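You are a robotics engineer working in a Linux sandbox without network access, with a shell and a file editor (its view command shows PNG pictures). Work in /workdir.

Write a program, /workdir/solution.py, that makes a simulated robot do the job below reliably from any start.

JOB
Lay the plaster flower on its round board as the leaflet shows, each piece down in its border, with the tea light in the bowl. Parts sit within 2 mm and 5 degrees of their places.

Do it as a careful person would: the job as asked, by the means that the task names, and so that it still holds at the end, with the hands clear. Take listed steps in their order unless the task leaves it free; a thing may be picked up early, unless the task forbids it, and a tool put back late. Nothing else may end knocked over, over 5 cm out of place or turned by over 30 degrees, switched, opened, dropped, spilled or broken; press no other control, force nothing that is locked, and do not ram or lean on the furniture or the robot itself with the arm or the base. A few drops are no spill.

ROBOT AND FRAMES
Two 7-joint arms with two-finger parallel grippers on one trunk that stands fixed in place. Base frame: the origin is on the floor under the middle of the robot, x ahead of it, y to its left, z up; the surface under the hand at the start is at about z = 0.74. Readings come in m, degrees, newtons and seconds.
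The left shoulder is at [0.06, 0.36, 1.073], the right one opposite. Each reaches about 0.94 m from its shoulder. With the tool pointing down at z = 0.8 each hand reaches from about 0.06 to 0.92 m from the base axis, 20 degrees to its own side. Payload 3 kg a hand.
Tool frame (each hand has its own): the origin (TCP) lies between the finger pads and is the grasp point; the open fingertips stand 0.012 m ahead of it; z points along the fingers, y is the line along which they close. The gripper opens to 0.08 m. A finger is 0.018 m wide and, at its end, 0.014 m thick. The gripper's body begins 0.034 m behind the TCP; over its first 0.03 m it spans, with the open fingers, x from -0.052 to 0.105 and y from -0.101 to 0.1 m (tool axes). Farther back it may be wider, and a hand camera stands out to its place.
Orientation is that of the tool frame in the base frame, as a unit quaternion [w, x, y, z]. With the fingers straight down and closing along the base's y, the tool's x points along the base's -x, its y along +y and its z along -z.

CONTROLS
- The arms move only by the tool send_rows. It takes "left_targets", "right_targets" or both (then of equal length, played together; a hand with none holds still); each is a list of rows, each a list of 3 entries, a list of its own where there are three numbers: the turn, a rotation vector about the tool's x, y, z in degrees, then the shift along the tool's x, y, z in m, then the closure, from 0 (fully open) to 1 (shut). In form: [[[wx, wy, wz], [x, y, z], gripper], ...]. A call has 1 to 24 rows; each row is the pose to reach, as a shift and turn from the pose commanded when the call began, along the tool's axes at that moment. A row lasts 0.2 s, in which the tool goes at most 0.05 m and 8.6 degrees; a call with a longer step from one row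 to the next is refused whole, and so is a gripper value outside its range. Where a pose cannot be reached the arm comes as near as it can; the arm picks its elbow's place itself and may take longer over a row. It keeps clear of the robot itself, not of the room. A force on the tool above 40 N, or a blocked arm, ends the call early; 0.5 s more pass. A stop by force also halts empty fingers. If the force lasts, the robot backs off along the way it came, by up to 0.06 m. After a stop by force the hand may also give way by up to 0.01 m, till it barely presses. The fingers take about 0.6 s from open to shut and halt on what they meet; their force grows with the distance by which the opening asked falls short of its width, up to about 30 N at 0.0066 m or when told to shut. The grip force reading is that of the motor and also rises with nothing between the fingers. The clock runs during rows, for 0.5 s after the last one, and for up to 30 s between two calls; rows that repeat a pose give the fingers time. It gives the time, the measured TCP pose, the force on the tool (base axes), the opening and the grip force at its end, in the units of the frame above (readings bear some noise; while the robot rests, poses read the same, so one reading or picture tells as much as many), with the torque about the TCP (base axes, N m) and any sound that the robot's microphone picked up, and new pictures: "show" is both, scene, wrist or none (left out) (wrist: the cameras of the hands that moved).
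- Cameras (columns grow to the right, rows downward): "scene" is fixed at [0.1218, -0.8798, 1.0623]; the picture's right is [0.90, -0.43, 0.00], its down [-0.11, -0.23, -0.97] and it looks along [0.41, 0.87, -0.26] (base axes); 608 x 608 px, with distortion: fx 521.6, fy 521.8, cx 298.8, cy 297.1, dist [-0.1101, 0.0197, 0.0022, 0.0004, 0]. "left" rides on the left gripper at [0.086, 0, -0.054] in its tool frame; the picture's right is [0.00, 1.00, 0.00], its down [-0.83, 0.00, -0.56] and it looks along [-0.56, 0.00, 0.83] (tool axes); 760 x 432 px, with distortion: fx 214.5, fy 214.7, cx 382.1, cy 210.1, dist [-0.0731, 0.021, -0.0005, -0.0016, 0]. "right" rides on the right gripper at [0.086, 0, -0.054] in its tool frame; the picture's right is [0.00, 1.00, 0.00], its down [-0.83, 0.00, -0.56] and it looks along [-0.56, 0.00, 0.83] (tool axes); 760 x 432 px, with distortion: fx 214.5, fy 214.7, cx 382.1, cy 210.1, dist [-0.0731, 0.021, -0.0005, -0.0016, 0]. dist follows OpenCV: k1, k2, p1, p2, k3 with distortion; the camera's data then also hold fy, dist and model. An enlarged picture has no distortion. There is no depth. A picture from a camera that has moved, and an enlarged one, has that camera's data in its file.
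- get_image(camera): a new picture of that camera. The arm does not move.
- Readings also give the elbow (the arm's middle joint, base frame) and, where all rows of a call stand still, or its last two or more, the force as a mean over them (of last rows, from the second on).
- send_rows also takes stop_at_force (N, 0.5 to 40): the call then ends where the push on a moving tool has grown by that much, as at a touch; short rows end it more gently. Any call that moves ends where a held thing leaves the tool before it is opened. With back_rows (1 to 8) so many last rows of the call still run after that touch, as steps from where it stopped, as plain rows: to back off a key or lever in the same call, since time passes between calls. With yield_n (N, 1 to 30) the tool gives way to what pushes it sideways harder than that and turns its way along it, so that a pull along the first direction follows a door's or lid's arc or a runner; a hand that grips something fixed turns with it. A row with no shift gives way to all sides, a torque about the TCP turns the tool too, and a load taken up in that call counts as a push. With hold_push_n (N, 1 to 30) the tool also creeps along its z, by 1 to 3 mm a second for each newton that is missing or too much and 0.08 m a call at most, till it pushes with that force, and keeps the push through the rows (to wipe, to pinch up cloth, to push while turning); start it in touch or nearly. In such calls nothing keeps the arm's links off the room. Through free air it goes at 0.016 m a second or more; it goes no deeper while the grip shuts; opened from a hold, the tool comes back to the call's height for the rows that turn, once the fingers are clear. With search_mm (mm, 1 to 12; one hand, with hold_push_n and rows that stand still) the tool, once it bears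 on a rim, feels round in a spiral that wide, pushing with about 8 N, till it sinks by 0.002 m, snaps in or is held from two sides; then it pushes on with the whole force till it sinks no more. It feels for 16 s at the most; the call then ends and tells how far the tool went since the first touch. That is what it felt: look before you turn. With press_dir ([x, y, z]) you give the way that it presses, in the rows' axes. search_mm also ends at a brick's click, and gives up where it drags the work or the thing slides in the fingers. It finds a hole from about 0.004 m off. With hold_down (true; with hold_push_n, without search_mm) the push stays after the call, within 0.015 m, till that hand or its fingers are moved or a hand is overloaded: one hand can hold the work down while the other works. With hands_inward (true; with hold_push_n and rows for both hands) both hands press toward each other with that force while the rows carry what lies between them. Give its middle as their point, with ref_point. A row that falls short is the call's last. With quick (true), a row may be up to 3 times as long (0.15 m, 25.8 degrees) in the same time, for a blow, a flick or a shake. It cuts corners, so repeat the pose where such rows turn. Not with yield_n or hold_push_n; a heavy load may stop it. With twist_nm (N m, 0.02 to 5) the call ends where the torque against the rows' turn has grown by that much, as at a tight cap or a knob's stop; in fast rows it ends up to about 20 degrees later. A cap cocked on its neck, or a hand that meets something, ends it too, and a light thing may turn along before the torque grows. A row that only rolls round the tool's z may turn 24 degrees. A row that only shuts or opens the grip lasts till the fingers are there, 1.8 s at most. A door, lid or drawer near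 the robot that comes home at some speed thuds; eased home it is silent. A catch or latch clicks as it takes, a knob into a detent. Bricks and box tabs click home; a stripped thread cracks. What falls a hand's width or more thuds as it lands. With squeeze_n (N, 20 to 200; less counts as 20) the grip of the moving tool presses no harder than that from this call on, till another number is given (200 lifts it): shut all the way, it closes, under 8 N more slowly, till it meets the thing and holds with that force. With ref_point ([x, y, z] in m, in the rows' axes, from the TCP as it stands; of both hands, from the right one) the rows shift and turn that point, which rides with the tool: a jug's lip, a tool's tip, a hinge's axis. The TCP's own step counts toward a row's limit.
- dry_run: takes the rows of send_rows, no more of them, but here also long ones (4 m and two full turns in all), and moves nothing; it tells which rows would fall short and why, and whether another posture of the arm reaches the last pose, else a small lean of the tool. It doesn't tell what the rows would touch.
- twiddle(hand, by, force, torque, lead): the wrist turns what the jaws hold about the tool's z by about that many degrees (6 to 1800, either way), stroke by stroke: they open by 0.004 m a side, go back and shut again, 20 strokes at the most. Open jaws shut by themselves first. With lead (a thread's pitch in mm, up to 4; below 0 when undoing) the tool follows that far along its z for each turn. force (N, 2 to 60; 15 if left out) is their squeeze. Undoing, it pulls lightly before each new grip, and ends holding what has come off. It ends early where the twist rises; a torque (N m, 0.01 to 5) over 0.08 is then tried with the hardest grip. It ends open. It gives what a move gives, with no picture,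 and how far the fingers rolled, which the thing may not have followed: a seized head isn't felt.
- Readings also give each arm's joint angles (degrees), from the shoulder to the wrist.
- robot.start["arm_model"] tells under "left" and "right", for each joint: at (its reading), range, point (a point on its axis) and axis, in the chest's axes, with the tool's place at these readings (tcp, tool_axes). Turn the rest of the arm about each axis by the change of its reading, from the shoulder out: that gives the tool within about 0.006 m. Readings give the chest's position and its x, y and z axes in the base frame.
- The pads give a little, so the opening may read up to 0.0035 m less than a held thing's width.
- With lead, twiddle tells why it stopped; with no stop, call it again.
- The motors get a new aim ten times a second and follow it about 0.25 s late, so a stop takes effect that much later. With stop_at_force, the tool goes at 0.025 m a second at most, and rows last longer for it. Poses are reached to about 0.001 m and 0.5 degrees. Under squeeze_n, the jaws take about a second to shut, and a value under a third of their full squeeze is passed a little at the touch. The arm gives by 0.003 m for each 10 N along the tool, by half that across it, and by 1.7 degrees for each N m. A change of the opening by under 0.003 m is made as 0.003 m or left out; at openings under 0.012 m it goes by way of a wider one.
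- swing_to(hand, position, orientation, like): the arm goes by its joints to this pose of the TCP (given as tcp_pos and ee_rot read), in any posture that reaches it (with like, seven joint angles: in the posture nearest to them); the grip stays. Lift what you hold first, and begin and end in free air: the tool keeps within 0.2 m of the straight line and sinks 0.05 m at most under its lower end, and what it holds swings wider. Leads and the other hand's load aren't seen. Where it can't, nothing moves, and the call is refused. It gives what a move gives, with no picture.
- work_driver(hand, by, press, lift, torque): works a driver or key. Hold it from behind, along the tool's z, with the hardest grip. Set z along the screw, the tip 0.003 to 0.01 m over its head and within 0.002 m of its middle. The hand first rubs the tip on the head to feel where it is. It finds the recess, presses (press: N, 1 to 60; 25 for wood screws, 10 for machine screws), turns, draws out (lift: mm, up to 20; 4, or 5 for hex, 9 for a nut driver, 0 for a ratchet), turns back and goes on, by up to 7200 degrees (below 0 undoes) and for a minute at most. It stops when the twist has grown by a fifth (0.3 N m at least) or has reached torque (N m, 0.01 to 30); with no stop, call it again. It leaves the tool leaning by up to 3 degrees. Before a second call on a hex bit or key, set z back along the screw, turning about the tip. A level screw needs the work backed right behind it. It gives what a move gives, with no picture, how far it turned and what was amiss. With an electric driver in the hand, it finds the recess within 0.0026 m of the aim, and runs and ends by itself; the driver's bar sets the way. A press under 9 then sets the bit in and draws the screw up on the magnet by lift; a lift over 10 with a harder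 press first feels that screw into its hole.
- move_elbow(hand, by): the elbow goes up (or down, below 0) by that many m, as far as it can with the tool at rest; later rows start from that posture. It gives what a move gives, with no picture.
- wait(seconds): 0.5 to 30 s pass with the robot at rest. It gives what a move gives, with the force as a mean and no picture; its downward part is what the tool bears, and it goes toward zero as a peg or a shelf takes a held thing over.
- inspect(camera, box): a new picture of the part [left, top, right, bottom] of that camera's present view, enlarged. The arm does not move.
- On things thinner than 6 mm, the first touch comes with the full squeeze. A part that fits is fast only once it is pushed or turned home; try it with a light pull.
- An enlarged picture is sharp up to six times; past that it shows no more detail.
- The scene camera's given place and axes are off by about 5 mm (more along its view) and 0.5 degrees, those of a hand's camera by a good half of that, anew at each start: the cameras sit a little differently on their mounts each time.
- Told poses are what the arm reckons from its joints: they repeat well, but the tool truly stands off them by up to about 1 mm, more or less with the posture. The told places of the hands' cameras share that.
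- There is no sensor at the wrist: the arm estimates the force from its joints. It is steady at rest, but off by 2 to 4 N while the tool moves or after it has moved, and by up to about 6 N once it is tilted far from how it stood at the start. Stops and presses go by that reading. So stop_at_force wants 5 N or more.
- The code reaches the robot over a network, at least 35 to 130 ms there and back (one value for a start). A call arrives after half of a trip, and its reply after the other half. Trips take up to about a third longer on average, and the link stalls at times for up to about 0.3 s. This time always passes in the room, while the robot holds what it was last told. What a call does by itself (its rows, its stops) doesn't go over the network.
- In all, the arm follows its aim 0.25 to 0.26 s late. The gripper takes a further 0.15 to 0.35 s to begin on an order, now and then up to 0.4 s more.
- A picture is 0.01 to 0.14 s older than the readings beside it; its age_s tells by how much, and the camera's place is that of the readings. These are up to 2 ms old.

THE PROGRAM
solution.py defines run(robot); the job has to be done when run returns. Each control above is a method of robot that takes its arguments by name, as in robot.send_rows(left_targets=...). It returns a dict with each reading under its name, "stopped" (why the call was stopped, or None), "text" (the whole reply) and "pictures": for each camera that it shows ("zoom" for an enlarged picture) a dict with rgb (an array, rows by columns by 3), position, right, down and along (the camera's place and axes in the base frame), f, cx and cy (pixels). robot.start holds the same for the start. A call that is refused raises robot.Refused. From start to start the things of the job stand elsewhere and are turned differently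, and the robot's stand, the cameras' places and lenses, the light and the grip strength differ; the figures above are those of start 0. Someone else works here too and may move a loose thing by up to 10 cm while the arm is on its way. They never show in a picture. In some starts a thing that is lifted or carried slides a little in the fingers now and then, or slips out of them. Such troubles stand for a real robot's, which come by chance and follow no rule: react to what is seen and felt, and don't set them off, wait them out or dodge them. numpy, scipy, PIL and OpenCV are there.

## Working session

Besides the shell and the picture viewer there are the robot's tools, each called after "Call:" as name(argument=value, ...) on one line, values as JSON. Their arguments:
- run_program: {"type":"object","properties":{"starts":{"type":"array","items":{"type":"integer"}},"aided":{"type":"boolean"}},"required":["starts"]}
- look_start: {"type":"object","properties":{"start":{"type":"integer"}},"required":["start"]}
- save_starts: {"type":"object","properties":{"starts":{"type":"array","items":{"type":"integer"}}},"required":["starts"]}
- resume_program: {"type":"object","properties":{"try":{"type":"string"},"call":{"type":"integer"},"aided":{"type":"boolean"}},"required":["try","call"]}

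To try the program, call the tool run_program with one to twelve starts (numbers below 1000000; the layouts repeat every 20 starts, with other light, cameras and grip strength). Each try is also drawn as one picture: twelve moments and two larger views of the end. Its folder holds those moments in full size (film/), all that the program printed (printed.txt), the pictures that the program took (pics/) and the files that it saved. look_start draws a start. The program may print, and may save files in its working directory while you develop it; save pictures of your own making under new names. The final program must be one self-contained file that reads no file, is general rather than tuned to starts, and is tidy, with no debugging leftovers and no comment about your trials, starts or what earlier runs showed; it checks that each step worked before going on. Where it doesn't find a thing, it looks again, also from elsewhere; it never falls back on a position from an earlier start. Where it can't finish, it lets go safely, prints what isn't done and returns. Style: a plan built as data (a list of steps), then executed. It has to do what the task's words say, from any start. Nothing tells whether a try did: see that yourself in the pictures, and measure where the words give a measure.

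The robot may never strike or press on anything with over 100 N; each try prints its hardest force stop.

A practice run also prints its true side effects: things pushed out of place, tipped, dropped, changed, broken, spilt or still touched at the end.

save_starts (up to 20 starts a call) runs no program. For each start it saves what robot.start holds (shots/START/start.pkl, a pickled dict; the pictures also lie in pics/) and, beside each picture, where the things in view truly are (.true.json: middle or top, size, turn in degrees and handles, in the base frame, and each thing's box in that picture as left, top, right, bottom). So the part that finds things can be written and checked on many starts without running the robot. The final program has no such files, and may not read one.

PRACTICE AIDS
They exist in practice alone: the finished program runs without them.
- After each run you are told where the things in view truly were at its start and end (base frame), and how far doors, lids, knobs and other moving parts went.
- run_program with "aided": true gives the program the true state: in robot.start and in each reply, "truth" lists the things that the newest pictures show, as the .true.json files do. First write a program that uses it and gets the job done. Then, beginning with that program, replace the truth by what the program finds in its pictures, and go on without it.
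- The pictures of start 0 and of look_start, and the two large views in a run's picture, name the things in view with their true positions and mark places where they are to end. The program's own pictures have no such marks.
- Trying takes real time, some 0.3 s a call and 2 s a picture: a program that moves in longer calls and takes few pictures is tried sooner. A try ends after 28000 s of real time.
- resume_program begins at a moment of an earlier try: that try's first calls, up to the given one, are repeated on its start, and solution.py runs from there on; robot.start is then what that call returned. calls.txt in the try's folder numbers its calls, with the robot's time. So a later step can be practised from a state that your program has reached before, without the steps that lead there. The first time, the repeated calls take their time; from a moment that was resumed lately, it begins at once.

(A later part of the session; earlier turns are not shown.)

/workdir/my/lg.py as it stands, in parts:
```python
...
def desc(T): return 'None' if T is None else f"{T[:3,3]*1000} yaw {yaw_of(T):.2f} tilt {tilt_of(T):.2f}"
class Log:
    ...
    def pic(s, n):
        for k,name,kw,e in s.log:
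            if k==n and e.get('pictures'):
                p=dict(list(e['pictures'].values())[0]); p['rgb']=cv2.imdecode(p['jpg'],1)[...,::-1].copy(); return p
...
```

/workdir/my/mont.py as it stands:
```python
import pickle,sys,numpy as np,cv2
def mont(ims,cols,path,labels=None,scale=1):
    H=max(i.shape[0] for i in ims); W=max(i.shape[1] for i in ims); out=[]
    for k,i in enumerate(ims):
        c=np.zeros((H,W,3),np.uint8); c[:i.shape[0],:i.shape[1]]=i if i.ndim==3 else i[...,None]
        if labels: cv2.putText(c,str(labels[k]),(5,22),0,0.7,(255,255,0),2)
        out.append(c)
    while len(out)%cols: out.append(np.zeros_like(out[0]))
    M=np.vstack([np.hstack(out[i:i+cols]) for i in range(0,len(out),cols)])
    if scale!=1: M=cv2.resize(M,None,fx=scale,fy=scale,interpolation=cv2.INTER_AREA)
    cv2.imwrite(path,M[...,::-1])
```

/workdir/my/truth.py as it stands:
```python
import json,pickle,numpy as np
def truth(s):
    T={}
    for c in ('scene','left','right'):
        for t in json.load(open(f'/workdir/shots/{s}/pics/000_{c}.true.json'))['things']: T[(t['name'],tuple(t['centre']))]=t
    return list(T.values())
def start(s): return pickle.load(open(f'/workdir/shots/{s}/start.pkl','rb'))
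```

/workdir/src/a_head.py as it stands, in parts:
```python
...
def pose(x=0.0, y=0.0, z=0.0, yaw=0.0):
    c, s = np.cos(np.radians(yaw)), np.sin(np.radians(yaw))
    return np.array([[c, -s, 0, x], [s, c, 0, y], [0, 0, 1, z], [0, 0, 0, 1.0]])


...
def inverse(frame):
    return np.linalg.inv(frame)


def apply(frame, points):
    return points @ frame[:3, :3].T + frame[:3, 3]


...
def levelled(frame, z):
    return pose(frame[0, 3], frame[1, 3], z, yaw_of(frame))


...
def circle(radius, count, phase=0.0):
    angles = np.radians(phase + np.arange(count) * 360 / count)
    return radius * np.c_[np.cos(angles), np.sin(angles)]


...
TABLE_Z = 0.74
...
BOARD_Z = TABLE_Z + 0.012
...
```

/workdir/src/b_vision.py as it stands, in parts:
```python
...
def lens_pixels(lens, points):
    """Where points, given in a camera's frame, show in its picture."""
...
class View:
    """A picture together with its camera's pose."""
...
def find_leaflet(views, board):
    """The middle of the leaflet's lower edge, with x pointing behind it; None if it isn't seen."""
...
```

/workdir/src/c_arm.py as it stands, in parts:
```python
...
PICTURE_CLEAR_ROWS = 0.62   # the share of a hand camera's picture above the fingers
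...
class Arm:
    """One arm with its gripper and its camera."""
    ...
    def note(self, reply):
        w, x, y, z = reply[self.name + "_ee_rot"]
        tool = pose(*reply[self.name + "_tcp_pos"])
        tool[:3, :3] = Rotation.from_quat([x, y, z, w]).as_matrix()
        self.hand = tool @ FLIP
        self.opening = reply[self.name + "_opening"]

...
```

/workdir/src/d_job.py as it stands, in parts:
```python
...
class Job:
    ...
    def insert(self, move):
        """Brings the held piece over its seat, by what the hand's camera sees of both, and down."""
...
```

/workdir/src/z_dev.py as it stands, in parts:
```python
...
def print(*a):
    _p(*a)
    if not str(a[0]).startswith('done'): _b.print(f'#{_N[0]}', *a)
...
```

```bash
cd /workdir && cat > my/t5.py <<'E'
import sys,glob,os; sys.path.insert(0,'/workdir/my')
from lg import *
import lg
from truth import truth
def views_of(L,upto=None):
    class R: pass
    r=R(); r.start=L.start; arms={n:Arm(r,n) for n in('left','right')}; V=[]; board=None
    for k,name,kw,e in L.log:
        if name=='fit_board':
            if board is None and e['out']: board=levelled(e['out'][0],BOARD_Z); V=[]
            elif board is not None and len(V)>=4: break
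        if name=='send_rows':
            for a in arms.values(): a.note(e)
        if name=='get_image':
            a=arms[kw['camera']]; p=L.pic(k); full=p['rgb']; p['rgb']=p['rgb'][:int(PICTURE_CLEAR_ROWS*len(full))]; v=View(p,a.hand@a.mount); v.full=full; V.append(v)
    return V,board
def true_leaflet(s):
    l=[t for t in truth(s%20) if t['name']=='leaflet']
    return pose(*l[0]['centre'][:2],TABLE_Z,l[0]['yaw']+90)@pose(x=-0.0965) if l else None
if __name__=='__main__':
  ims=[];lab=[]
  for d in sorted(glob.glob('/workdir/runs/00[4-9]_*'))+sorted(glob.glob('/workdir/runs/0[1-9]*')):
    if not os.path.exists(d+'/log.pkl'): continue
    run=os.path.basename(d); s=int(run.split('start')[1]); L=Log(run); V,board=views_of(L)
    T=lg.find_leaflet(V,board); G=true_leaflet(s)
    print(run,len(V),desc(T),'err',desc(inverse(G)@T) if G is not None and T is not None else '')
    if s in(24,27,23):
        for v in V[:4]:
            im=v.full.copy()
            P=apply(T,np.array([[0,-0.21,0],[0,0.21,0],[0.153,0.21,0.265],[0.153,-0.21,0.265]])); P=np.concatenate([np.linspace(P[i],P[(i+1)%4],30) for i in range(4)])
            for x,y in lens_pixels(v.lens,apply(inverse(v.camera),P)):
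                if abs(x)<2000 and abs(y)<2000: cv2.circle(im,(int(x),int(y)),2,(0,255,0),-1)
            ims.append(im); lab.append(run)
  mont(ims,4,'/workdir/my/m.png',lab,0.62)
E
python3 my/t5.py; grep "choose" runs/006_start37/dev.txt | cut -c1-200
```

```text
004_start0 4 [749.3   35.27 740.  ] yaw -2.00 tilt 0.00 err [ 1.02 -6.74  0.  ] yaw 1.00 tilt 0.00
005_start21 4 [635.77  51.22 740.  ] yaw -6.00 tilt 0.00 err [-1.92 -5.53  0.  ] yaw 2.00 tilt 0.00
005_start22 4 [630.95  23.3  740.  ] yaw 0.00 tilt 0.00 err [-3.34 13.04  0.  ] yaw -1.00 tilt 0.00
005_start23 4 [768.73 118.89 740.  ] yaw -2.00 tilt 0.00 err 
006_start24 4 [638.31  60.96 740.  ] yaw -4.00 tilt 0.00 err [-1.15 34.9   0.  ] yaw -1.00 tilt 0.00
006_start26 4 [ 685.09 -159.9   740.  ] yaw 10.00 tilt 0.00 err [ -1.32 -35.63   0.  ] yaw 2.00 tilt 0.00
006_start27 4 [ 887.29 -111.22  740.  ] yaw 0.00 tilt 0.00 err 
006_start29 4 [ 672.33 -250.    740.  ] yaw 8.00 tilt 0.00 err [ 0.71 -3.35  0.  ] yaw 1.00 tilt 0.00
006_start36 4 [818.71 -10.4  740.  ] yaw 4.00 tilt 0.00 err [-1.41 -9.29  0.  ] yaw 1.00 tilt 0.00
006_start37 4 [841.68  47.58 740.  ] yaw 6.00 tilt 0.00 err [5.79 1.07 0.  ] yaw 0.00 tilt 0.00
   #67 t=82.2 choose: left lamp bowl cost 0.18 direct from [671.45 491.14 740.  ] yaw 0.00 tilt 0.00 to [643.82  48.11 752.  ] yaw -61.36 tilt 0.00 grip [ 0.  0. 22.] yaw -30.00 tilt 0.00
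   #86 t=107.5 choose: left pink petal cost 0.44 direct from [530.88 255.36 740.  ] yaw 4.27 tilt 0.00 to [710.5   84.03 752.  ] yaw 28.74 tilt 0.00 grip [ 2.  0. 20.] yaw 0.00 tilt 0.00
   #105 t=133.1 choose: left pink petal cost 0.70 direct from [650.07 259.4  740.  ] yaw -129.31 tilt 0.00 to [642.08 -28.53 752.  ] yaw -91.37 tilt 0.00 grip [ 2.  0. 20.] yaw 0.00 tilt 0.00
   #125 t=161.4 choose: left pink petal cost 3.10 RELAY from [754.38 268.99 740.  ] yaw 100.53 tilt 0.00 to [516.55 217.2  740.  ] yaw 148.81 tilt 0.00 grip [-5.2  0.  18. ] yaw -90.00 tilt 0.00
   #140 t=188.0 choose: left pink petal cost 0.16 direct from [515.69 218.27 740.  ] yaw 148.88 tilt 0.00 to [579.01  87.   752.  ] yaw 148.81 tilt 0.00 grip [ 2.  0. 20.] yaw 180.00 tilt 0.00
   #160 t=216.4 choose: right orange petal cost 0.25 direct from [ 537.69 -272.44  740.  ] yaw 171.97 tilt 0.00 to [577.24  11.05 752.  ] yaw -151.33 tilt 0.00 grip [ 2.  0. 20.] yaw 180.00 tilt 0.00
   #179 t=241.5 choose: right orange petal cost 0.31 direct from [ 625.99 -439.74  740.  ] yaw -90.14 tilt 0.00 to [708.6    8.14 752.  ] yaw -31.39 tilt 0.00 grip [ 2.  0. 20.] yaw 180.00 tilt 0.00
   #198 t=269.2 choose: right orange petal cost 1.07 direct from [ 457.84 -217.41  740.  ] yaw -16.39 tilt 0.00 to [645.86 124.09 752.  ] yaw 88.66 tilt 0.00 grip [ 2.  0. 20.] yaw 0.00 tilt 0.00
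   #218 t=298.1 choose: right green leaf cost 0.24 direct from [ 454.97 -377.39  740.  ] yaw 69.68 tilt 0.00 to [696.36 -48.44 752.  ] yaw 118.63 tilt 0.00 grip [ 0.  0. 20.] yaw 0.00 tilt 0.00
   #237 t=325.9 choose: right green leaf cost 0.43 direct from [ 722.46 -220.92  740.  ] yaw 6.07 tilt 0.00 to [534.04  50.58 752.  ] yaw -1.40 tilt 0.00 grip [ 0.  0. 20.] yaw 0.00 tilt 0.00
   #256 t=352.0 choose: right green leaf cost 4.79 RELAY from [ 865.51 -234.94  740.  ] yaw 50.52 tilt 0.00 to [473.39 -79.17 740.  ] yaw 58.58 tilt 0.00 grip [ 0.    0.   21.08] yaw 0.00 tilt 20.00
   #272 t=383.2 choose: left green leaf cost 0.31 direct from [471.99 -81.53 740.  ] yaw 58.16 tilt 0.00 to [700.8 141.5 752. ] yaw 58.58 tilt 0.00 grip [ 0.  0. 20.] yaw 180.00 tilt 0.00
   #292 t=411.2 choose: left yellow leaf cost 0.19 direct from [548.49 338.11 740.  ] yaw 85.12 tilt 0.00 to [586.75 -46.62 752.  ] yaw 58.66 tilt 0.00 grip [ 0.  0. 20.] yaw 180.00 tilt 0.00
   #311 t=436.5 choose: left yellow leaf cost 0.36 direct from [560.28 438.7  740.  ] yaw 5.82 tilt 0.00 to [754.1   44.53 752.  ] yaw -1.39 tilt 0.00 grip [ 0.  0. 20.] yaw 0.00 tilt 0.00
   #330 t=464.4 choose: left yellow leaf cost 3.26 direct from [804.04 364.62 740.  ] yaw 63.33 tilt 0.00 to [591.14 143.75 752.  ] yaw 118.71 tilt 0.00 grip [ 0.    0.   21.25] yaw 180.00 tilt 8.00
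   #350 t=498.4 choose: left yellow leaf cost 0.03 direct from [541.4  233.34 740.  ] yaw -52.39 tilt 0.00 to [591.19 143.75 752.  ] yaw -61.23 tilt 0.00 grip [ 0.  0. 20.] yaw 0.00 tilt 0.00
   #370 t=526.5 choose: right tea light cost 0.06 direct from [ 701.96 -334.44  740.  ] yaw -0.00 tilt 0.00 to [643.42  47.22 766.  ] yaw 28.79 tilt 0.00 grip [ 0.   0.  22.2] yaw 60.00 tilt 0.00
```

View /workdir/my/m.png

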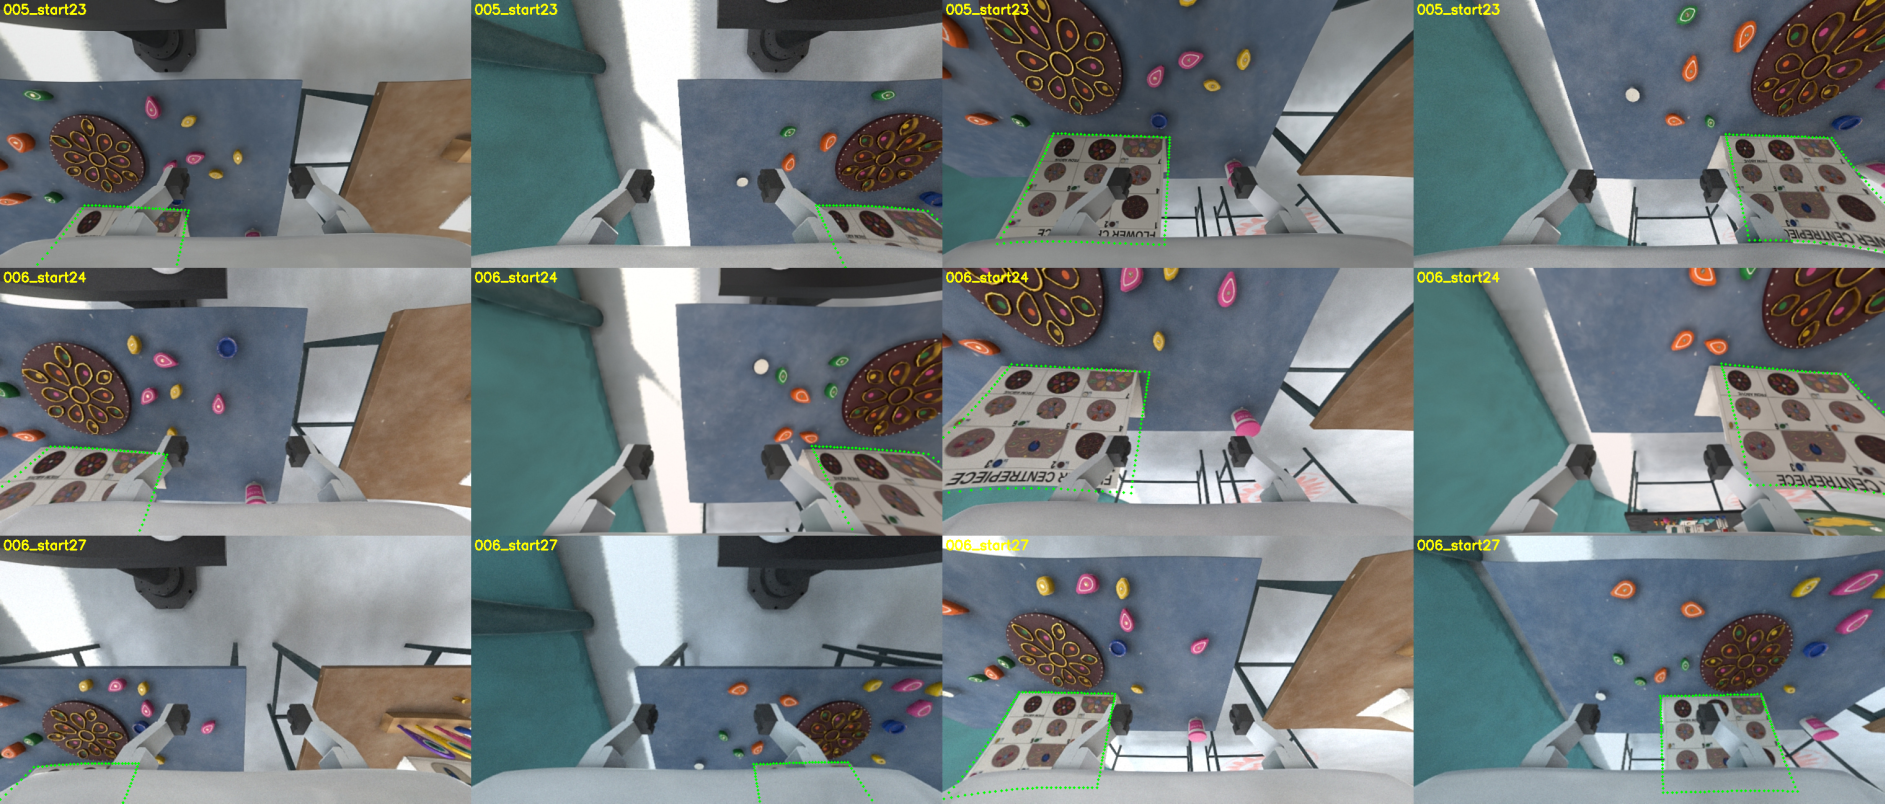

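```bash
cd /workdir && wc -l src/*.py && cat src/a_head.py src/b_vision.py
```

```text
  194 src/a_head.py
  356 src/b_vision.py
  211 src/c_arm.py
  582 src/d_job.py
   60 src/z_dev.py
 1403 total
"""Lay the plaster flower on its board in the leaflet's order, with the tea light in the bowl.

The hand cameras are calibrated on the dots of the board. Each piece is found, taken by its
upper half and carried over its border. There the piece and the board are measured with the same
camera, so that neither the camera's mount nor the arm's own error counts. The piece is then
lowered, let go and checked.

Lengths are in metres, angles in degrees, poses are 4 x 4 matrices in the base frame. A piece's
frame lies in the middle of its underside, the board's in the middle of its upper face.
"""
from dataclasses import dataclass
from functools import partial
from itertools import product

import cv2
import numpy as np
from scipy.ndimage import gaussian_filter1d
from scipy.optimize import least_squares, linear_sum_assignment
from scipy.spatial.transform import Rotation


# ---------------------------------------------------------------- geometry

def pose(x=0.0, y=0.0, z=0.0, yaw=0.0):
    c, s = np.cos(np.radians(yaw)), np.sin(np.radians(yaw))
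    return np.array([[c, -s, 0, x], [s, c, 0, y], [0, 0, 1, z], [0, 0, 0, 1.0]])


def twist(shift=(0, 0, 0), turn=(0, 0, 0)):
    """The pose made of a shift and a rotation vector."""
    result = pose(*shift)
    result[:3, :3] = Rotation.from_rotvec(turn, degrees=True).as_matrix()
    return result


def inverse(frame):
    return np.linalg.inv(frame)


def apply(frame, points):
    return points @ frame[:3, :3].T + frame[:3, 3]


def turn_of(frame):
    return Rotation.from_matrix(frame[:3, :3]).as_rotvec(degrees=True)


def yaw_of(frame):
    return np.degrees(np.arctan2(frame[1, 0], frame[0, 0]))


def tilt_of(frame):
    return np.degrees(np.arccos(np.clip(frame[2, 2], -1, 1)))


def wrap(angle, period=360):
    return (angle + period / 2) % period - period / 2


def levelled(frame, z):
    return pose(frame[0, 3], frame[1, 3], z, yaw_of(frame))


def raised(frame, by):
    return pose(z=by) @ frame


def apart(first, second):
    """The level distance between two poses."""
    return np.linalg.norm(first[:2, 3] - second[:2, 3])


def at_height(points, z):
    return np.concatenate([points, np.full(points.shape[:-1] + (1,), z)], axis=-1)


def circle(radius, count, phase=0.0):
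    angles = np.radians(phase + np.arange(count) * 360 / count)
    return radius * np.c_[np.cos(angles), np.sin(angles)]


def mirrored(half_mm):
    """A closed, anticlockwise outline from its upper half in millimetres."""
    half = np.array(half_mm) / 1000
    return np.r_[half, half[::-1] * [1, -1]]


def edge_normals(outline):
    edges = np.roll(outline, -1, axis=0) - outline
    return np.c_[edges[:, 1], -edges[:, 0]] / np.linalg.norm(edges, axis=1)[:, None]


def outside(outline, points):
    """How far points lie outside a convex outline; below zero within it."""
    normals = edge_normals(outline)
    return (points[..., :2] @ normals.T - (outline * normals).sum(1)).max(-1)


def box_points(xs, ys, zs):
    return np.array(list(product(xs, ys, zs)), float)


def disc(radius):
    size = 2 * int(round(radius)) + 1
    return cv2.getStructuringElement(cv2.MORPH_ELLIPSE, (size, size))


# ---------------------------------------------------------------- the kit and the plan

TABLE_Z = 0.74
BOARD_RADIUS = 0.148
BOARD_Z = TABLE_Z + 0.012
BORDER_HEIGHT = 0.006
LEAFLET_WIDTH, LEAFLET_DEPTH, LEAFLET_HEIGHT, LEAFLET_LEAN = 0.42, 0.2, 0.265, 30


@dataclass(frozen=True, eq=False)
class Shape:
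    outline: np.ndarray     # seen from above
    height: float
    mark: np.ndarray        # the middle of the line drawn on its top, or its rim's outer edge
    mark_width: object      # that line's or rim's width: per edge, or the same all round
    period: int             # the turn after which it looks the same; 0 if it is round
    widest_at: float        # where along its length the fingers take it
    tip_height: float       # how far over its underside the fingertips stay
    sinks: float            # how deep it sits in its seat


def plaster(half_mm, period, widest_at):
    """A plaster piece: its white line runs between 0.6 and 0.7 times its outline."""
    outline = mirrored(half_mm)
    widths = 0.1 * (outline * edge_normals(outline)).sum(1)
    return Shape(outline, 0.0181, 0.65 * outline, widths, period, widest_at, 0.008, BORDER_HEIGHT)


PETAL = plaster([(25.6, 4.1), (20.1, 12.1), (12.2, 17.1), (3, 19), (-8, 17.2), (-22, 11.5),
                 (-36, 3)], 360, 0.002)
LEAF = plaster([(23, 3), (12, 11.5), (0.01, 14.5), (-0.01, 14.5), (-12, 11.5), (-23, 3)], 180, 0.0)
BOWL = Shape(circle(0.027, 24), 0.022, circle(0.0235, 48), 0.001, 0, 0.0, 0.010, BORDER_HEIGHT)
CANDLE = Shape(circle(0.019, 24), 0.0174, circle(0.019, 48), 0.00055, 0, 0.0, 0.0102, 0.008)


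@dataclass(frozen=True, eq=False)
class Kind:
    name: str
    shape: Shape
    hues: tuple             # None for a white thing
    saturation: float       # the least for a coloured thing, the most for a white one
    contrast: tuple         # the mix of red, green and blue in which its mark stands out bright


LAMP_BOWL = Kind("lamp bowl", BOWL, (205, 245), 0.5, (1, 1, -1.2))
PINK_PETAL = Kind("pink petal", PETAL, (305, 355), 0.28, (-0.5, 1, 0))
ORANGE_PETAL = Kind("orange petal", PETAL, (6, 31), 0.42, (-0.7, 0, 1))
GREEN_LEAF = Kind("green leaf", LEAF, (85, 165), 0.2, (1, -0.2, 0))
YELLOW_LEAF = Kind("yellow leaf", LEAF, (34, 62), 0.42, (-0.7, 0, 1))
TEA_LIGHT = Kind("tea light", CANDLE, None, 0.32, (1, 0, 0))
KINDS = (LAMP_BOWL, PINK_PETAL, ORANGE_PETAL, GREEN_LEAF, YELLOW_LEAF, TEA_LIGHT)


@dataclass(frozen=True, eq=False)
class Place:
    kind: Kind
    seat: np.ndarray        # in the board's frame, or in the frame of the piece that it lies in
    within: object = None   # the place of that piece


def ring_of(kind, radius, first):
    return [Place(kind, pose(yaw=first + turn) @ pose(x=radius)) for turn in (0, 120, 240)]


MIDDLE = Place(LAMP_BOWL, pose())

# The leaflet's steps 2 to 7; its step 1 is the bare board.
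PLAN = [
    ("set the bowl in the middle", [MIDDLE]),
    ("lay the pink petals", ring_of(PINK_PETAL, 0.076, 30)),
    ("lay the orange petals", ring_of(ORANGE_PETAL, 0.076, 90)),
    ("lay the green leaves", ring_of(GREEN_LEAF, 0.110, 60)),
    ("lay the yellow leaves", ring_of(YELLOW_LEAF, 0.110, 0)),
    ("put the tea light in the bowl", [Place(TEA_LIGHT, pose(z=0.014), MIDDLE)]),
]
PLACES = [place for _, places in PLAN for place in places]

# The board has a coloured dot in each border, and white dots round its edge.
DOTTED = [place for place in PLACES if place.kind.shape.period]
COLOUR_DOTS = np.array([place.seat[:3, 3] for place in DOTTED])
WHITE_DOTS = at_height(circle(0.143, 48), 0)
COLOUR_DOT_RADIUS, WHITE_DOT_RADIUS = 0.007, 0.0018


class Trouble(Exception):
    """A move didn't work out; it may be tried anew."""


# ---------------------------------------------------------------- pictures

def lens_pixels(lens, points):
    """Where points, given in a camera's frame, show in its picture."""
    depth = np.maximum(points[..., 2], 1e-3)
    x, y = np.clip(points[..., 0] / depth, -9, 9), np.clip(points[..., 1] / depth, -9, 9)
    k1, k2, p1, p2, k3 = lens.get("dist", np.zeros(5))
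    r2 = x * x + y * y
    gain = 1 + r2 * (k1 + r2 * (k2 + r2 * k3))
    u = lens["f"] * (x * gain + 2 * p1 * x * y + p2 * (r2 + 2 * x * x))
    v = lens.get("fy", lens["f"]) * (y * gain + p1 * (r2 + 2 * y * y) + 2 * p2 * x * y)
    return np.stack([u + lens["cx"], v + lens["cy"]], axis=-1)


def grid(frame, half_x, half_y, step):
    """Points on a frame's x-y plane, as an image with x along the rows and y down the columns."""
    count_x, count_y = round(half_x / step), round(half_y / step)
    x, y = np.meshgrid(np.arange(-count_x, count_x + 1), np.arange(-count_y, count_y + 1))
    return apply(frame, at_height(np.stack([x, y], axis=-1) * step, 0))


class View:
    """A picture together with its camera's pose."""

    def __init__(self, picture, camera):
        self.lens = picture
        self.rgb = picture["rgb"].astype(np.float32) / 255
        self.camera = camera

    def colours(self, points):
        """The colours at an image-shaped array of points; black where the picture ends."""
        pixels = lens_pixels(self.lens, apply(inverse(self.camera), points)) - 0.5
        pixels = np.clip(pixels, -9, 9999).astype(np.float32)
        return cv2.remap(self.rgb, pixels[..., 0], pixels[..., 1], cv2.INTER_LINEAR)

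    def rays(self, points):
        """The sight lines to points, as unit vectors in the camera's frame."""
        local = apply(inverse(self.camera), points)
        return local / np.linalg.norm(local, axis=-1, keepdims=True)

    def distance(self, frame):
        return np.linalg.norm(frame[:3, 3] - self.camera[:3, 3])

    def onto(self, frame, z):
        """A pose moved along its sight line to a height, and levelled."""
        eye = self.camera[:3, 3]
        sight = frame[:3, 3] - eye
        return pose(*(eye + sight * (z - eye[2]) / sight[2]), yaw_of(frame))


def hit_plane(camera, rays, frame):
    """Where a camera's sight lines meet a frame's x-y plane, in that frame."""
    relative = inverse(frame) @ camera
    directions = rays @ relative[:3, :3].T
    return relative[:2, 3] - directions[:, :2] * (relative[2, 3] / directions[:, 2:])


def coloured(rgb, kind):
    """The mask of all that has the colour of a kind."""
    hue, saturation, value = cv2.split(cv2.cvtColor(rgb, cv2.COLOR_RGB2HSV))
    lit = value > 0.03
    usual = np.median(value[lit]) if lit.any() else 1.0
    if kind.hues is None:
        return (saturation < kind.saturation) & (value > min(1.55 * usual, 0.9))
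    floor = 1.25 * usual if kind.hues[0] > 300 or kind.hues[0] < 60 else 0.4 * usual
    return ((hue > kind.hues[0]) & (hue < kind.hues[1]) & (saturation > kind.saturation)
            & (value > min(floor, 0.5)))


# ---------------------------------------------------------------- finding the board

def find_dots(view, board, dots, radius, reach):
    """The dots of one size that show whole near where they should, and the sight lines to them."""
    offsets = grid(pose(), reach, reach, radius / 6).reshape(-1, 3)
    spread = np.linalg.norm(offsets, axis=1)
    offsets, spread = offsets[spread <= reach], spread[spread <= reach]
    rim = spread > 0.88 * reach
    middles = dots.copy()
    for _ in range(4):
        rgb = view.colours(apply(board, middles[:, None] + offsets))
        ground = np.median(rgb[:, rim], axis=1)
        contrast = np.linalg.norm(rgb - ground[:, None], axis=2)
        peak = np.percentile(contrast, 100 - 25 * (radius / reach) ** 2, axis=1)
        weight = np.clip((contrast / (peak[:, None] + 1e-6) - 0.5) * 3 + 0.5, 0, 1)
        shift = weight @ offsets / (weight.sum(1)[:, None] + 1e-6)
        middles += shift
    size = np.sqrt(weight.mean(1)) * reach / radius
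    inertia = np.sqrt(2 * weight @ spread ** 2 / (weight.sum(1) + 1e-6)) / radius
    good = ((peak > 0.15) & (abs(size - 1.03) < 0.25) & (inertia < 1.15 * size)
            & (weight[:, rim].max(1) < 0.3) & (np.linalg.norm(shift, axis=1) < 0.1 * radius)
            & (ground[:, 0] > ground[:, 1]) & (rgb.max(2).min(1) > 0.01))
    return dots[good], view.rays(apply(board, middles[good]))


def ray_misfit(camera, board, dots, rays):
    local = apply(inverse(camera) @ board, dots)
    return (local / np.linalg.norm(local, axis=1, keepdims=True) - rays).ravel()


def fit_board(view, guess):
    """The board's pose as this view has it, its dots and their sight lines; None if it's not there."""
    board = guess
    for _ in range(2):
        found = [find_dots(view, board, WHITE_DOTS, WHITE_DOT_RADIUS, 0.0045),
                 find_dots(view, board, COLOUR_DOTS, COLOUR_DOT_RADIUS, 0.0092)]
        dots, rays = (np.concatenate(part) for part in zip(*found))
        if len(dots) < 8:
            return None

        def moved(x):
            return guess @ twist(x[:3] / 1000, x[3:])

        def misfit(x):
            prior = x / [10, 10, 3, 0.4, 0.4, 5]
            return np.r_[ray_misfit(view.camera, moved(x), dots, rays) / 0.0005, prior]

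        board = moved(least_squares(misfit, np.zeros(6), loss="cauchy").x)
    close = np.linalg.norm(ray_misfit(view.camera, board, dots, rays).reshape(-1, 3), axis=1) < 0.002
    if close.sum() < max(8, 0.7 * len(dots)) or np.ptp(dots[close], axis=0).max() < 0.1:
        return None
    return board, dots[close], rays[close]


def spot_board(view, around, reach):
    """The middle of the dark red disc, roughly; None if there is none."""
    step = 0.004
    points = grid(around, reach, reach, step)
    rgb = view.colours(points)
    red = (rgb[..., 0] > 1.1 * rgb[..., 2]) & (rgb[..., 0] > 1.15 * rgb[..., 1])
    blue = rgb[..., 2] > 1.03 * rgb[..., 0]
    radii = np.linalg.norm(grid(pose(), 0.18, 0.18, step), axis=-1)
    face, surround = radii < BOARD_RADIUS, (radii > BOARD_RADIUS + 0.008) & (radii < 0.18)
    share = [cv2.filter2D(mask.astype(np.float32), -1, area / area.sum(),
                          borderType=cv2.BORDER_CONSTANT)
             for mask, area in ((red, face), (blue, face), (blue, surround))]
    score = share[0] - share[1] + share[2]
    best = np.unravel_index(score.argmax(), score.shape)
    return pose(*points[best]) if share[0][best] > 0.4 and score[best] > 0.8 else None


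def search_board(view, rough):
    """Like fit_board, but from a rough middle, with nothing known of the board's turn."""
    step = 0.0008
    points = grid(rough, 0.18, 0.18, step)
    white = cv2.morphologyEx(view.colours(points).min(2), cv2.MORPH_TOPHAT, disc(0.004 / step))
    white = cv2.GaussianBlur(np.clip(white, 0, 0.3), (0, 0), 0.001 / step)
    centre, radius = white.shape[0] // 2, round(0.148 / step)
    best = (-1.0,)
    for phase in np.arange(0, 7.5, 0.5):
        comb = np.zeros((2 * radius + 1,) * 2, np.float32)
        for x, y, _ in np.round(apply(pose(yaw=phase), WHITE_DOTS) / step).astype(int):
            comb[radius + y, radius + x] = 1
        _, score, _, (x, y) = cv2.minMaxLoc(cv2.matchTemplate(white, comb, cv2.TM_CCORR))
        best = max(best, (score, phase, (x + radius - centre) * step, (y + radius - centre) * step))
    _, phase, x, y = best
    middle = apply(rough, np.array([x, y, 0]))
    masks = {kind: coloured(view.colours(points), kind) for kind in {p.kind for p in DOTTED}}

    def colour_match(board):
        """How well the dots, or the pieces that lie on them, have the colours of the plan."""
        total = 0
        for place in DOTTED:
            shape, seat = place.kind.shape, board @ place.seat
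            shares = []
            for probe in (at_height(circle(0.004, 8), 0), at_height(0.85 * shape.outline, shape.height)):
                spots = hit_plane(view.camera, view.rays(apply(seat, probe)), rough) / step
                x, y = np.clip(np.round(spots).astype(int) + centre, 0, 2 * centre).T
                shares.append(masks[place.kind][y, x].mean())
            total += sum(shares)
        return total

    turns = [pose(*middle, yaw_of(rough) + phase + turn) for turn in np.arange(0, 120, 7.5)]
    guess = max(turns, key=colour_match)
    return fit_board(view, guess) if colour_match(guess) > 5 else None


def find_leaflet(views, board):
    """The middle of the leaflet's lower edge, with x pointing behind it; None if it isn't seen."""
    step = 0.003
    along = np.linspace(-0.27, 0.27, 181)
    on_edge = abs(along) < LEAFLET_WIDTH / 2
    weights = np.where(on_edge, 1 / on_edge.sum(), -0.5 / (~on_edge).sum())[:, None]
    best = (0.35, None)
    for yaw in range(-40, 41, 2):
        points = grid(pose(*board[:2, 3], TABLE_Z, yaw) @ pose(x=0.27), 0.18, 0.6, step)
        edge = 0
        for view in views:
            red = view.colours(points)[..., 0]
            rise = np.roll(red, -2, axis=1) / (np.roll(red, 2, axis=1) + 1e-3)
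            edge = np.maximum(edge, np.clip((rise - 1.15) / 0.5, 0, 1) * (np.roll(red, 3, axis=1) > 0.02))
        score = cv2.filter2D(edge, -1, weights, borderType=cv2.BORDER_CONSTANT)[:, 3:-3]
        row, column = np.unravel_index(score.argmax(), score.shape)
        if score[row, column] > best[0]:
            best = (score[row, column], pose(*points[row, column + 3], yaw))
    return best[1]


# ---------------------------------------------------------------- finding pieces

def spot_pieces(view, kind, known):
    """The rough poses of patches that have a kind's colour and size, bar pieces at known poses."""
    step, shape = 0.0015, kind.shape
    plane = pose(0.55, 0, TABLE_Z + 0.8 * shape.height)
    points = grid(plane, 0.5, 0.85, step)
    mask = coloured(view.colours(points), kind).astype(np.uint8)
    if kind.hues is not None:
        mask = cv2.morphologyEx(mask, cv2.MORPH_CLOSE, disc(0.003 / step))
        for contour in cv2.findContours(mask, cv2.RETR_LIST, cv2.CHAIN_APPROX_SIMPLE)[0]:
            if cv2.contourArea(contour) * step ** 2 < (0.0016 if kind is LAMP_BOWL else 0.0007):
                cv2.drawContours(mask, [contour], 0, 1, cv2.FILLED)
    corners = np.r_[at_height(shape.outline, 0), at_height(shape.outline, shape.height)]
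    for at in known:
        cells = hit_plane(view.camera, view.rays(apply(at, corners)), plane) / step + np.array(mask.shape)[::-1] // 2
        cv2.fillConvexPoly(mask, cv2.convexHull(np.round(cells).astype(np.int32)), 0)
    mask = cv2.morphologyEx(mask, cv2.MORPH_OPEN, disc(0.008 / step))
    area = cv2.contourArea((shape.outline / step).astype(np.float32))
    _, _, sizes, middles = cv2.connectedComponentsWithStats(mask)
    return [pose(*points[round(y), round(x), :2], TABLE_Z)
            for size, (x, y) in zip(sizes[1:, cv2.CC_STAT_AREA], middles[1:]) if 0.3 < size / area < 5]


def spot_tubs(view):
    """The near ends of pink patches too large for a petal: there the plaster tub stands."""
    step = 0.004
    points = grid(pose(0.7, 0, TABLE_Z), 0.8, 1.1, step)
    mask = cv2.morphologyEx(coloured(view.colours(points), PINK_PETAL).astype(np.uint8),
                            cv2.MORPH_CLOSE, disc(0.012 / step))
    count, labels, sizes, _ = cv2.connectedComponentsWithStats(mask)
    patches = [points[labels == label] for label in range(1, count)
               if sizes[label, cv2.CC_STAT_AREA] * step ** 2 > 0.006]
    return [pose(*patch[np.linalg.norm(patch - view.camera[:3, 3], axis=1).argmin()])
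            for patch in patches]


def mark_samples(shape):
    """Points along a shape's mark, with its normal and its width at each."""
    ends = np.roll(shape.mark, -1, axis=0)
    widths = np.broadcast_to(shape.mark_width, len(ends))
    samples = []
    for start, end, normal, width in zip(shape.mark, ends, edge_normals(shape.mark), widths):
        count = int(np.linalg.norm(end - start) / 0.0011)
        for share in (np.arange(count) + 1) / (count + 1):
            samples.append([*(start + share * (end - start)), *normal, width])
    samples = np.array(samples)
    return samples[:, :2], samples[:, 2:4], samples[:, 4]


def match_mark(view, kind, top, reach):
    """The pose in the plane of top, within reach of it, at which the kind's mark shows best."""
    step, shape = 0.0005, kind.shape
    rgb = view.colours(grid(top, reach + 0.032, reach + 0.032, step))
    signal = rgb @ np.float32(kind.contrast)
    if kind.hues is not None:
        near = cv2.dilate(coloured(rgb, kind).astype(np.uint8), disc(0.0025 / step))
        signal = np.minimum(cv2.morphologyEx(signal, cv2.MORPH_TOPHAT, disc(0.0022 / step)), 0.3) * near
    signal = cv2.GaussianBlur(signal, (0, 0), 0.0005 / step)
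    points, normals, widths = mark_samples(shape)
    flank = normals * (widths[:, None] / 2 + 0.002)
    taps = [(points, 1), (points + flank, -0.5), (points - flank, -0.5)]
    if kind.hues is None:
        taps = [(points - flank, 1), (points + flank, -1)]
    radius = round(0.032 / step)
    best = (-np.inf,)
    for yaw in range(0, shape.period or 1, 6):
        comb = np.zeros((2 * radius + 1,) * 2, np.float32)
        for spots, weight in taps:
            x, y = (np.round(spots @ pose(yaw=yaw)[:2, :2].T / step).astype(int) + radius).T
            np.add.at(comb, (y, x), weight)
        scores = cv2.matchTemplate(signal, comb, cv2.TM_CCORR)
        _, score, _, spot = cv2.minMaxLoc(scores)
        best = max(best, (score, yaw, *((np.array(spot) - len(scores) // 2) * step)))
    _, yaw, x, y = best
    return top @ pose(x, y, 0, wrap(yaw, shape.period or 360))


def trace_line(signal, widths, across, blur, reach):
    """Where a bright line lies in each profile, and how strong its weaker edge is."""
    step = across[1] - across[0]
    slope = gaussian_filter1d(signal, blur / step, axis=1, order=1) * blur / step
    rows, middles = np.arange(len(signal)), np.flatnonzero(abs(across) <= reach)
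    half = np.round(widths / 2 / step).astype(int)
    fall = np.maximum(-slope[rows[:, None], middles + half[:, None]], 0)
    rise = np.maximum(slope[rows[:, None], middles - half[:, None]], 0)
    best = (fall * rise).argmax(1)
    edges = [edge_middle(-side * slope, middles[best] + side * half, across, 2 * blur) for side in (1, -1)]
    return np.mean(edges, axis=0), np.minimum(fall, rise)[rows, best]


def trace_rim(rgb, widths, across, blur, reach):
    """Where the outer edge of a shiny rim lies in each profile of colours, and how strong it is."""
    step = across[1] - across[0]
    slope = gaussian_filter1d(rgb, blur / step, axis=1, order=1) * blur / step
    fall = np.sqrt((np.minimum(slope, 0) ** 2).mean(2))
    peak = (fall >= np.roll(fall, 1, axis=1)) & (fall >= np.roll(fall, -1, axis=1)) & (abs(across) <= reach)
    outer = fall / (fall + 0.02)
    inner = np.roll(outer, round(widths[0] / step), axis=1)
    best = ((outer + 0.5 * inner) * peak).argmax(1)
    return edge_middle(fall, best, across, 1.5 * blur), 1.6 * fall[np.arange(len(rgb)), best]


def edge_middle(steepness, cells, across, span):
    """The middle of the steep stretch about a given cell of each profile."""
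    count = round(span / (across[1] - across[0]))
    window = np.clip(cells[:, None] + np.arange(-count, count + 1), 0, len(across) - 1)
    steep = np.take_along_axis(steepness, window, axis=1)
    weight = np.maximum(steep - 0.5 * steep.max(1, keepdims=True), 1e-9)
    return (weight * across[window]).sum(1) / weight.sum(1)


def trace_mark(view, kind, top, samples, reach):
    """How far outward of each sample the mark shows, and whether it is distinct there."""
    points, normals, widths = samples
    across = np.arange(-reach - 0.003, reach + 0.003, 0.00005)
    rgb = view.colours(apply(top, at_height(points[:, None] + across[:, None] * normals[:, None], 0)))
    blur = 0.6 * view.distance(top) / view.lens["f"]
    if kind is TEA_LIGHT:
        offsets, strength = trace_rim(rgb, widths, across, max(blur, 0.00012), reach)
    else:
        offsets, strength = trace_line(rgb @ kind.contrast, widths, across, max(blur, 0.0002), reach)
    return offsets, (strength > 0.02) & (rgb.max(2)[:, abs(across) <= reach].min(1) > 0.01)


def fit_piece(view, kind, guess, reach, least, covered):
    """The pose of a piece that lies within reach of a guess; None if none shows.

    Of its mark, less the points that the given test calls covered, the given share has to be seen.
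    """
    shape = kind.shape
    start = top = match_mark(view, kind, guess @ pose(z=shape.height), reach)
    samples = mark_samples(shape)
    free = ~covered(apply(top, at_height(samples[0], 0)))
    points, normals, _ = samples = [part[free] for part in samples]
    grain = max(0.00006, 0.3 * view.distance(top) / view.lens["f"])
    x = np.zeros(6)

    def moved(x):
        return start @ twist(x[:3] / 1000, x[3:])

    for search in (0.003, 0.002, 0.001, 0.0007):
        offsets, distinct = trace_mark(view, kind, top, samples, search)
        if distinct.mean() < 0.6 * least:
            return None
        rays = view.rays(apply(top, at_height(points + offsets[:, None] * normals, 0)))

        def gaps(x):
            return ((hit_plane(view.camera, rays, moved(x)) - points) * normals).sum(1)

        def misfit(x):
            return np.r_[gaps(x)[distinct] / grain, x / [20, 20, 10, 10, 10, 20 if shape.period else 0.1]]

        x = least_squares(misfit, x, loss="cauchy", f_scale=search / 0.0005).x
        top = moved(x)
    if (distinct & (abs(gaps(x)) < 0.0002 + 2 * grain)).mean() < least:
        return None
    return top @ pose(z=-shape.height)
```

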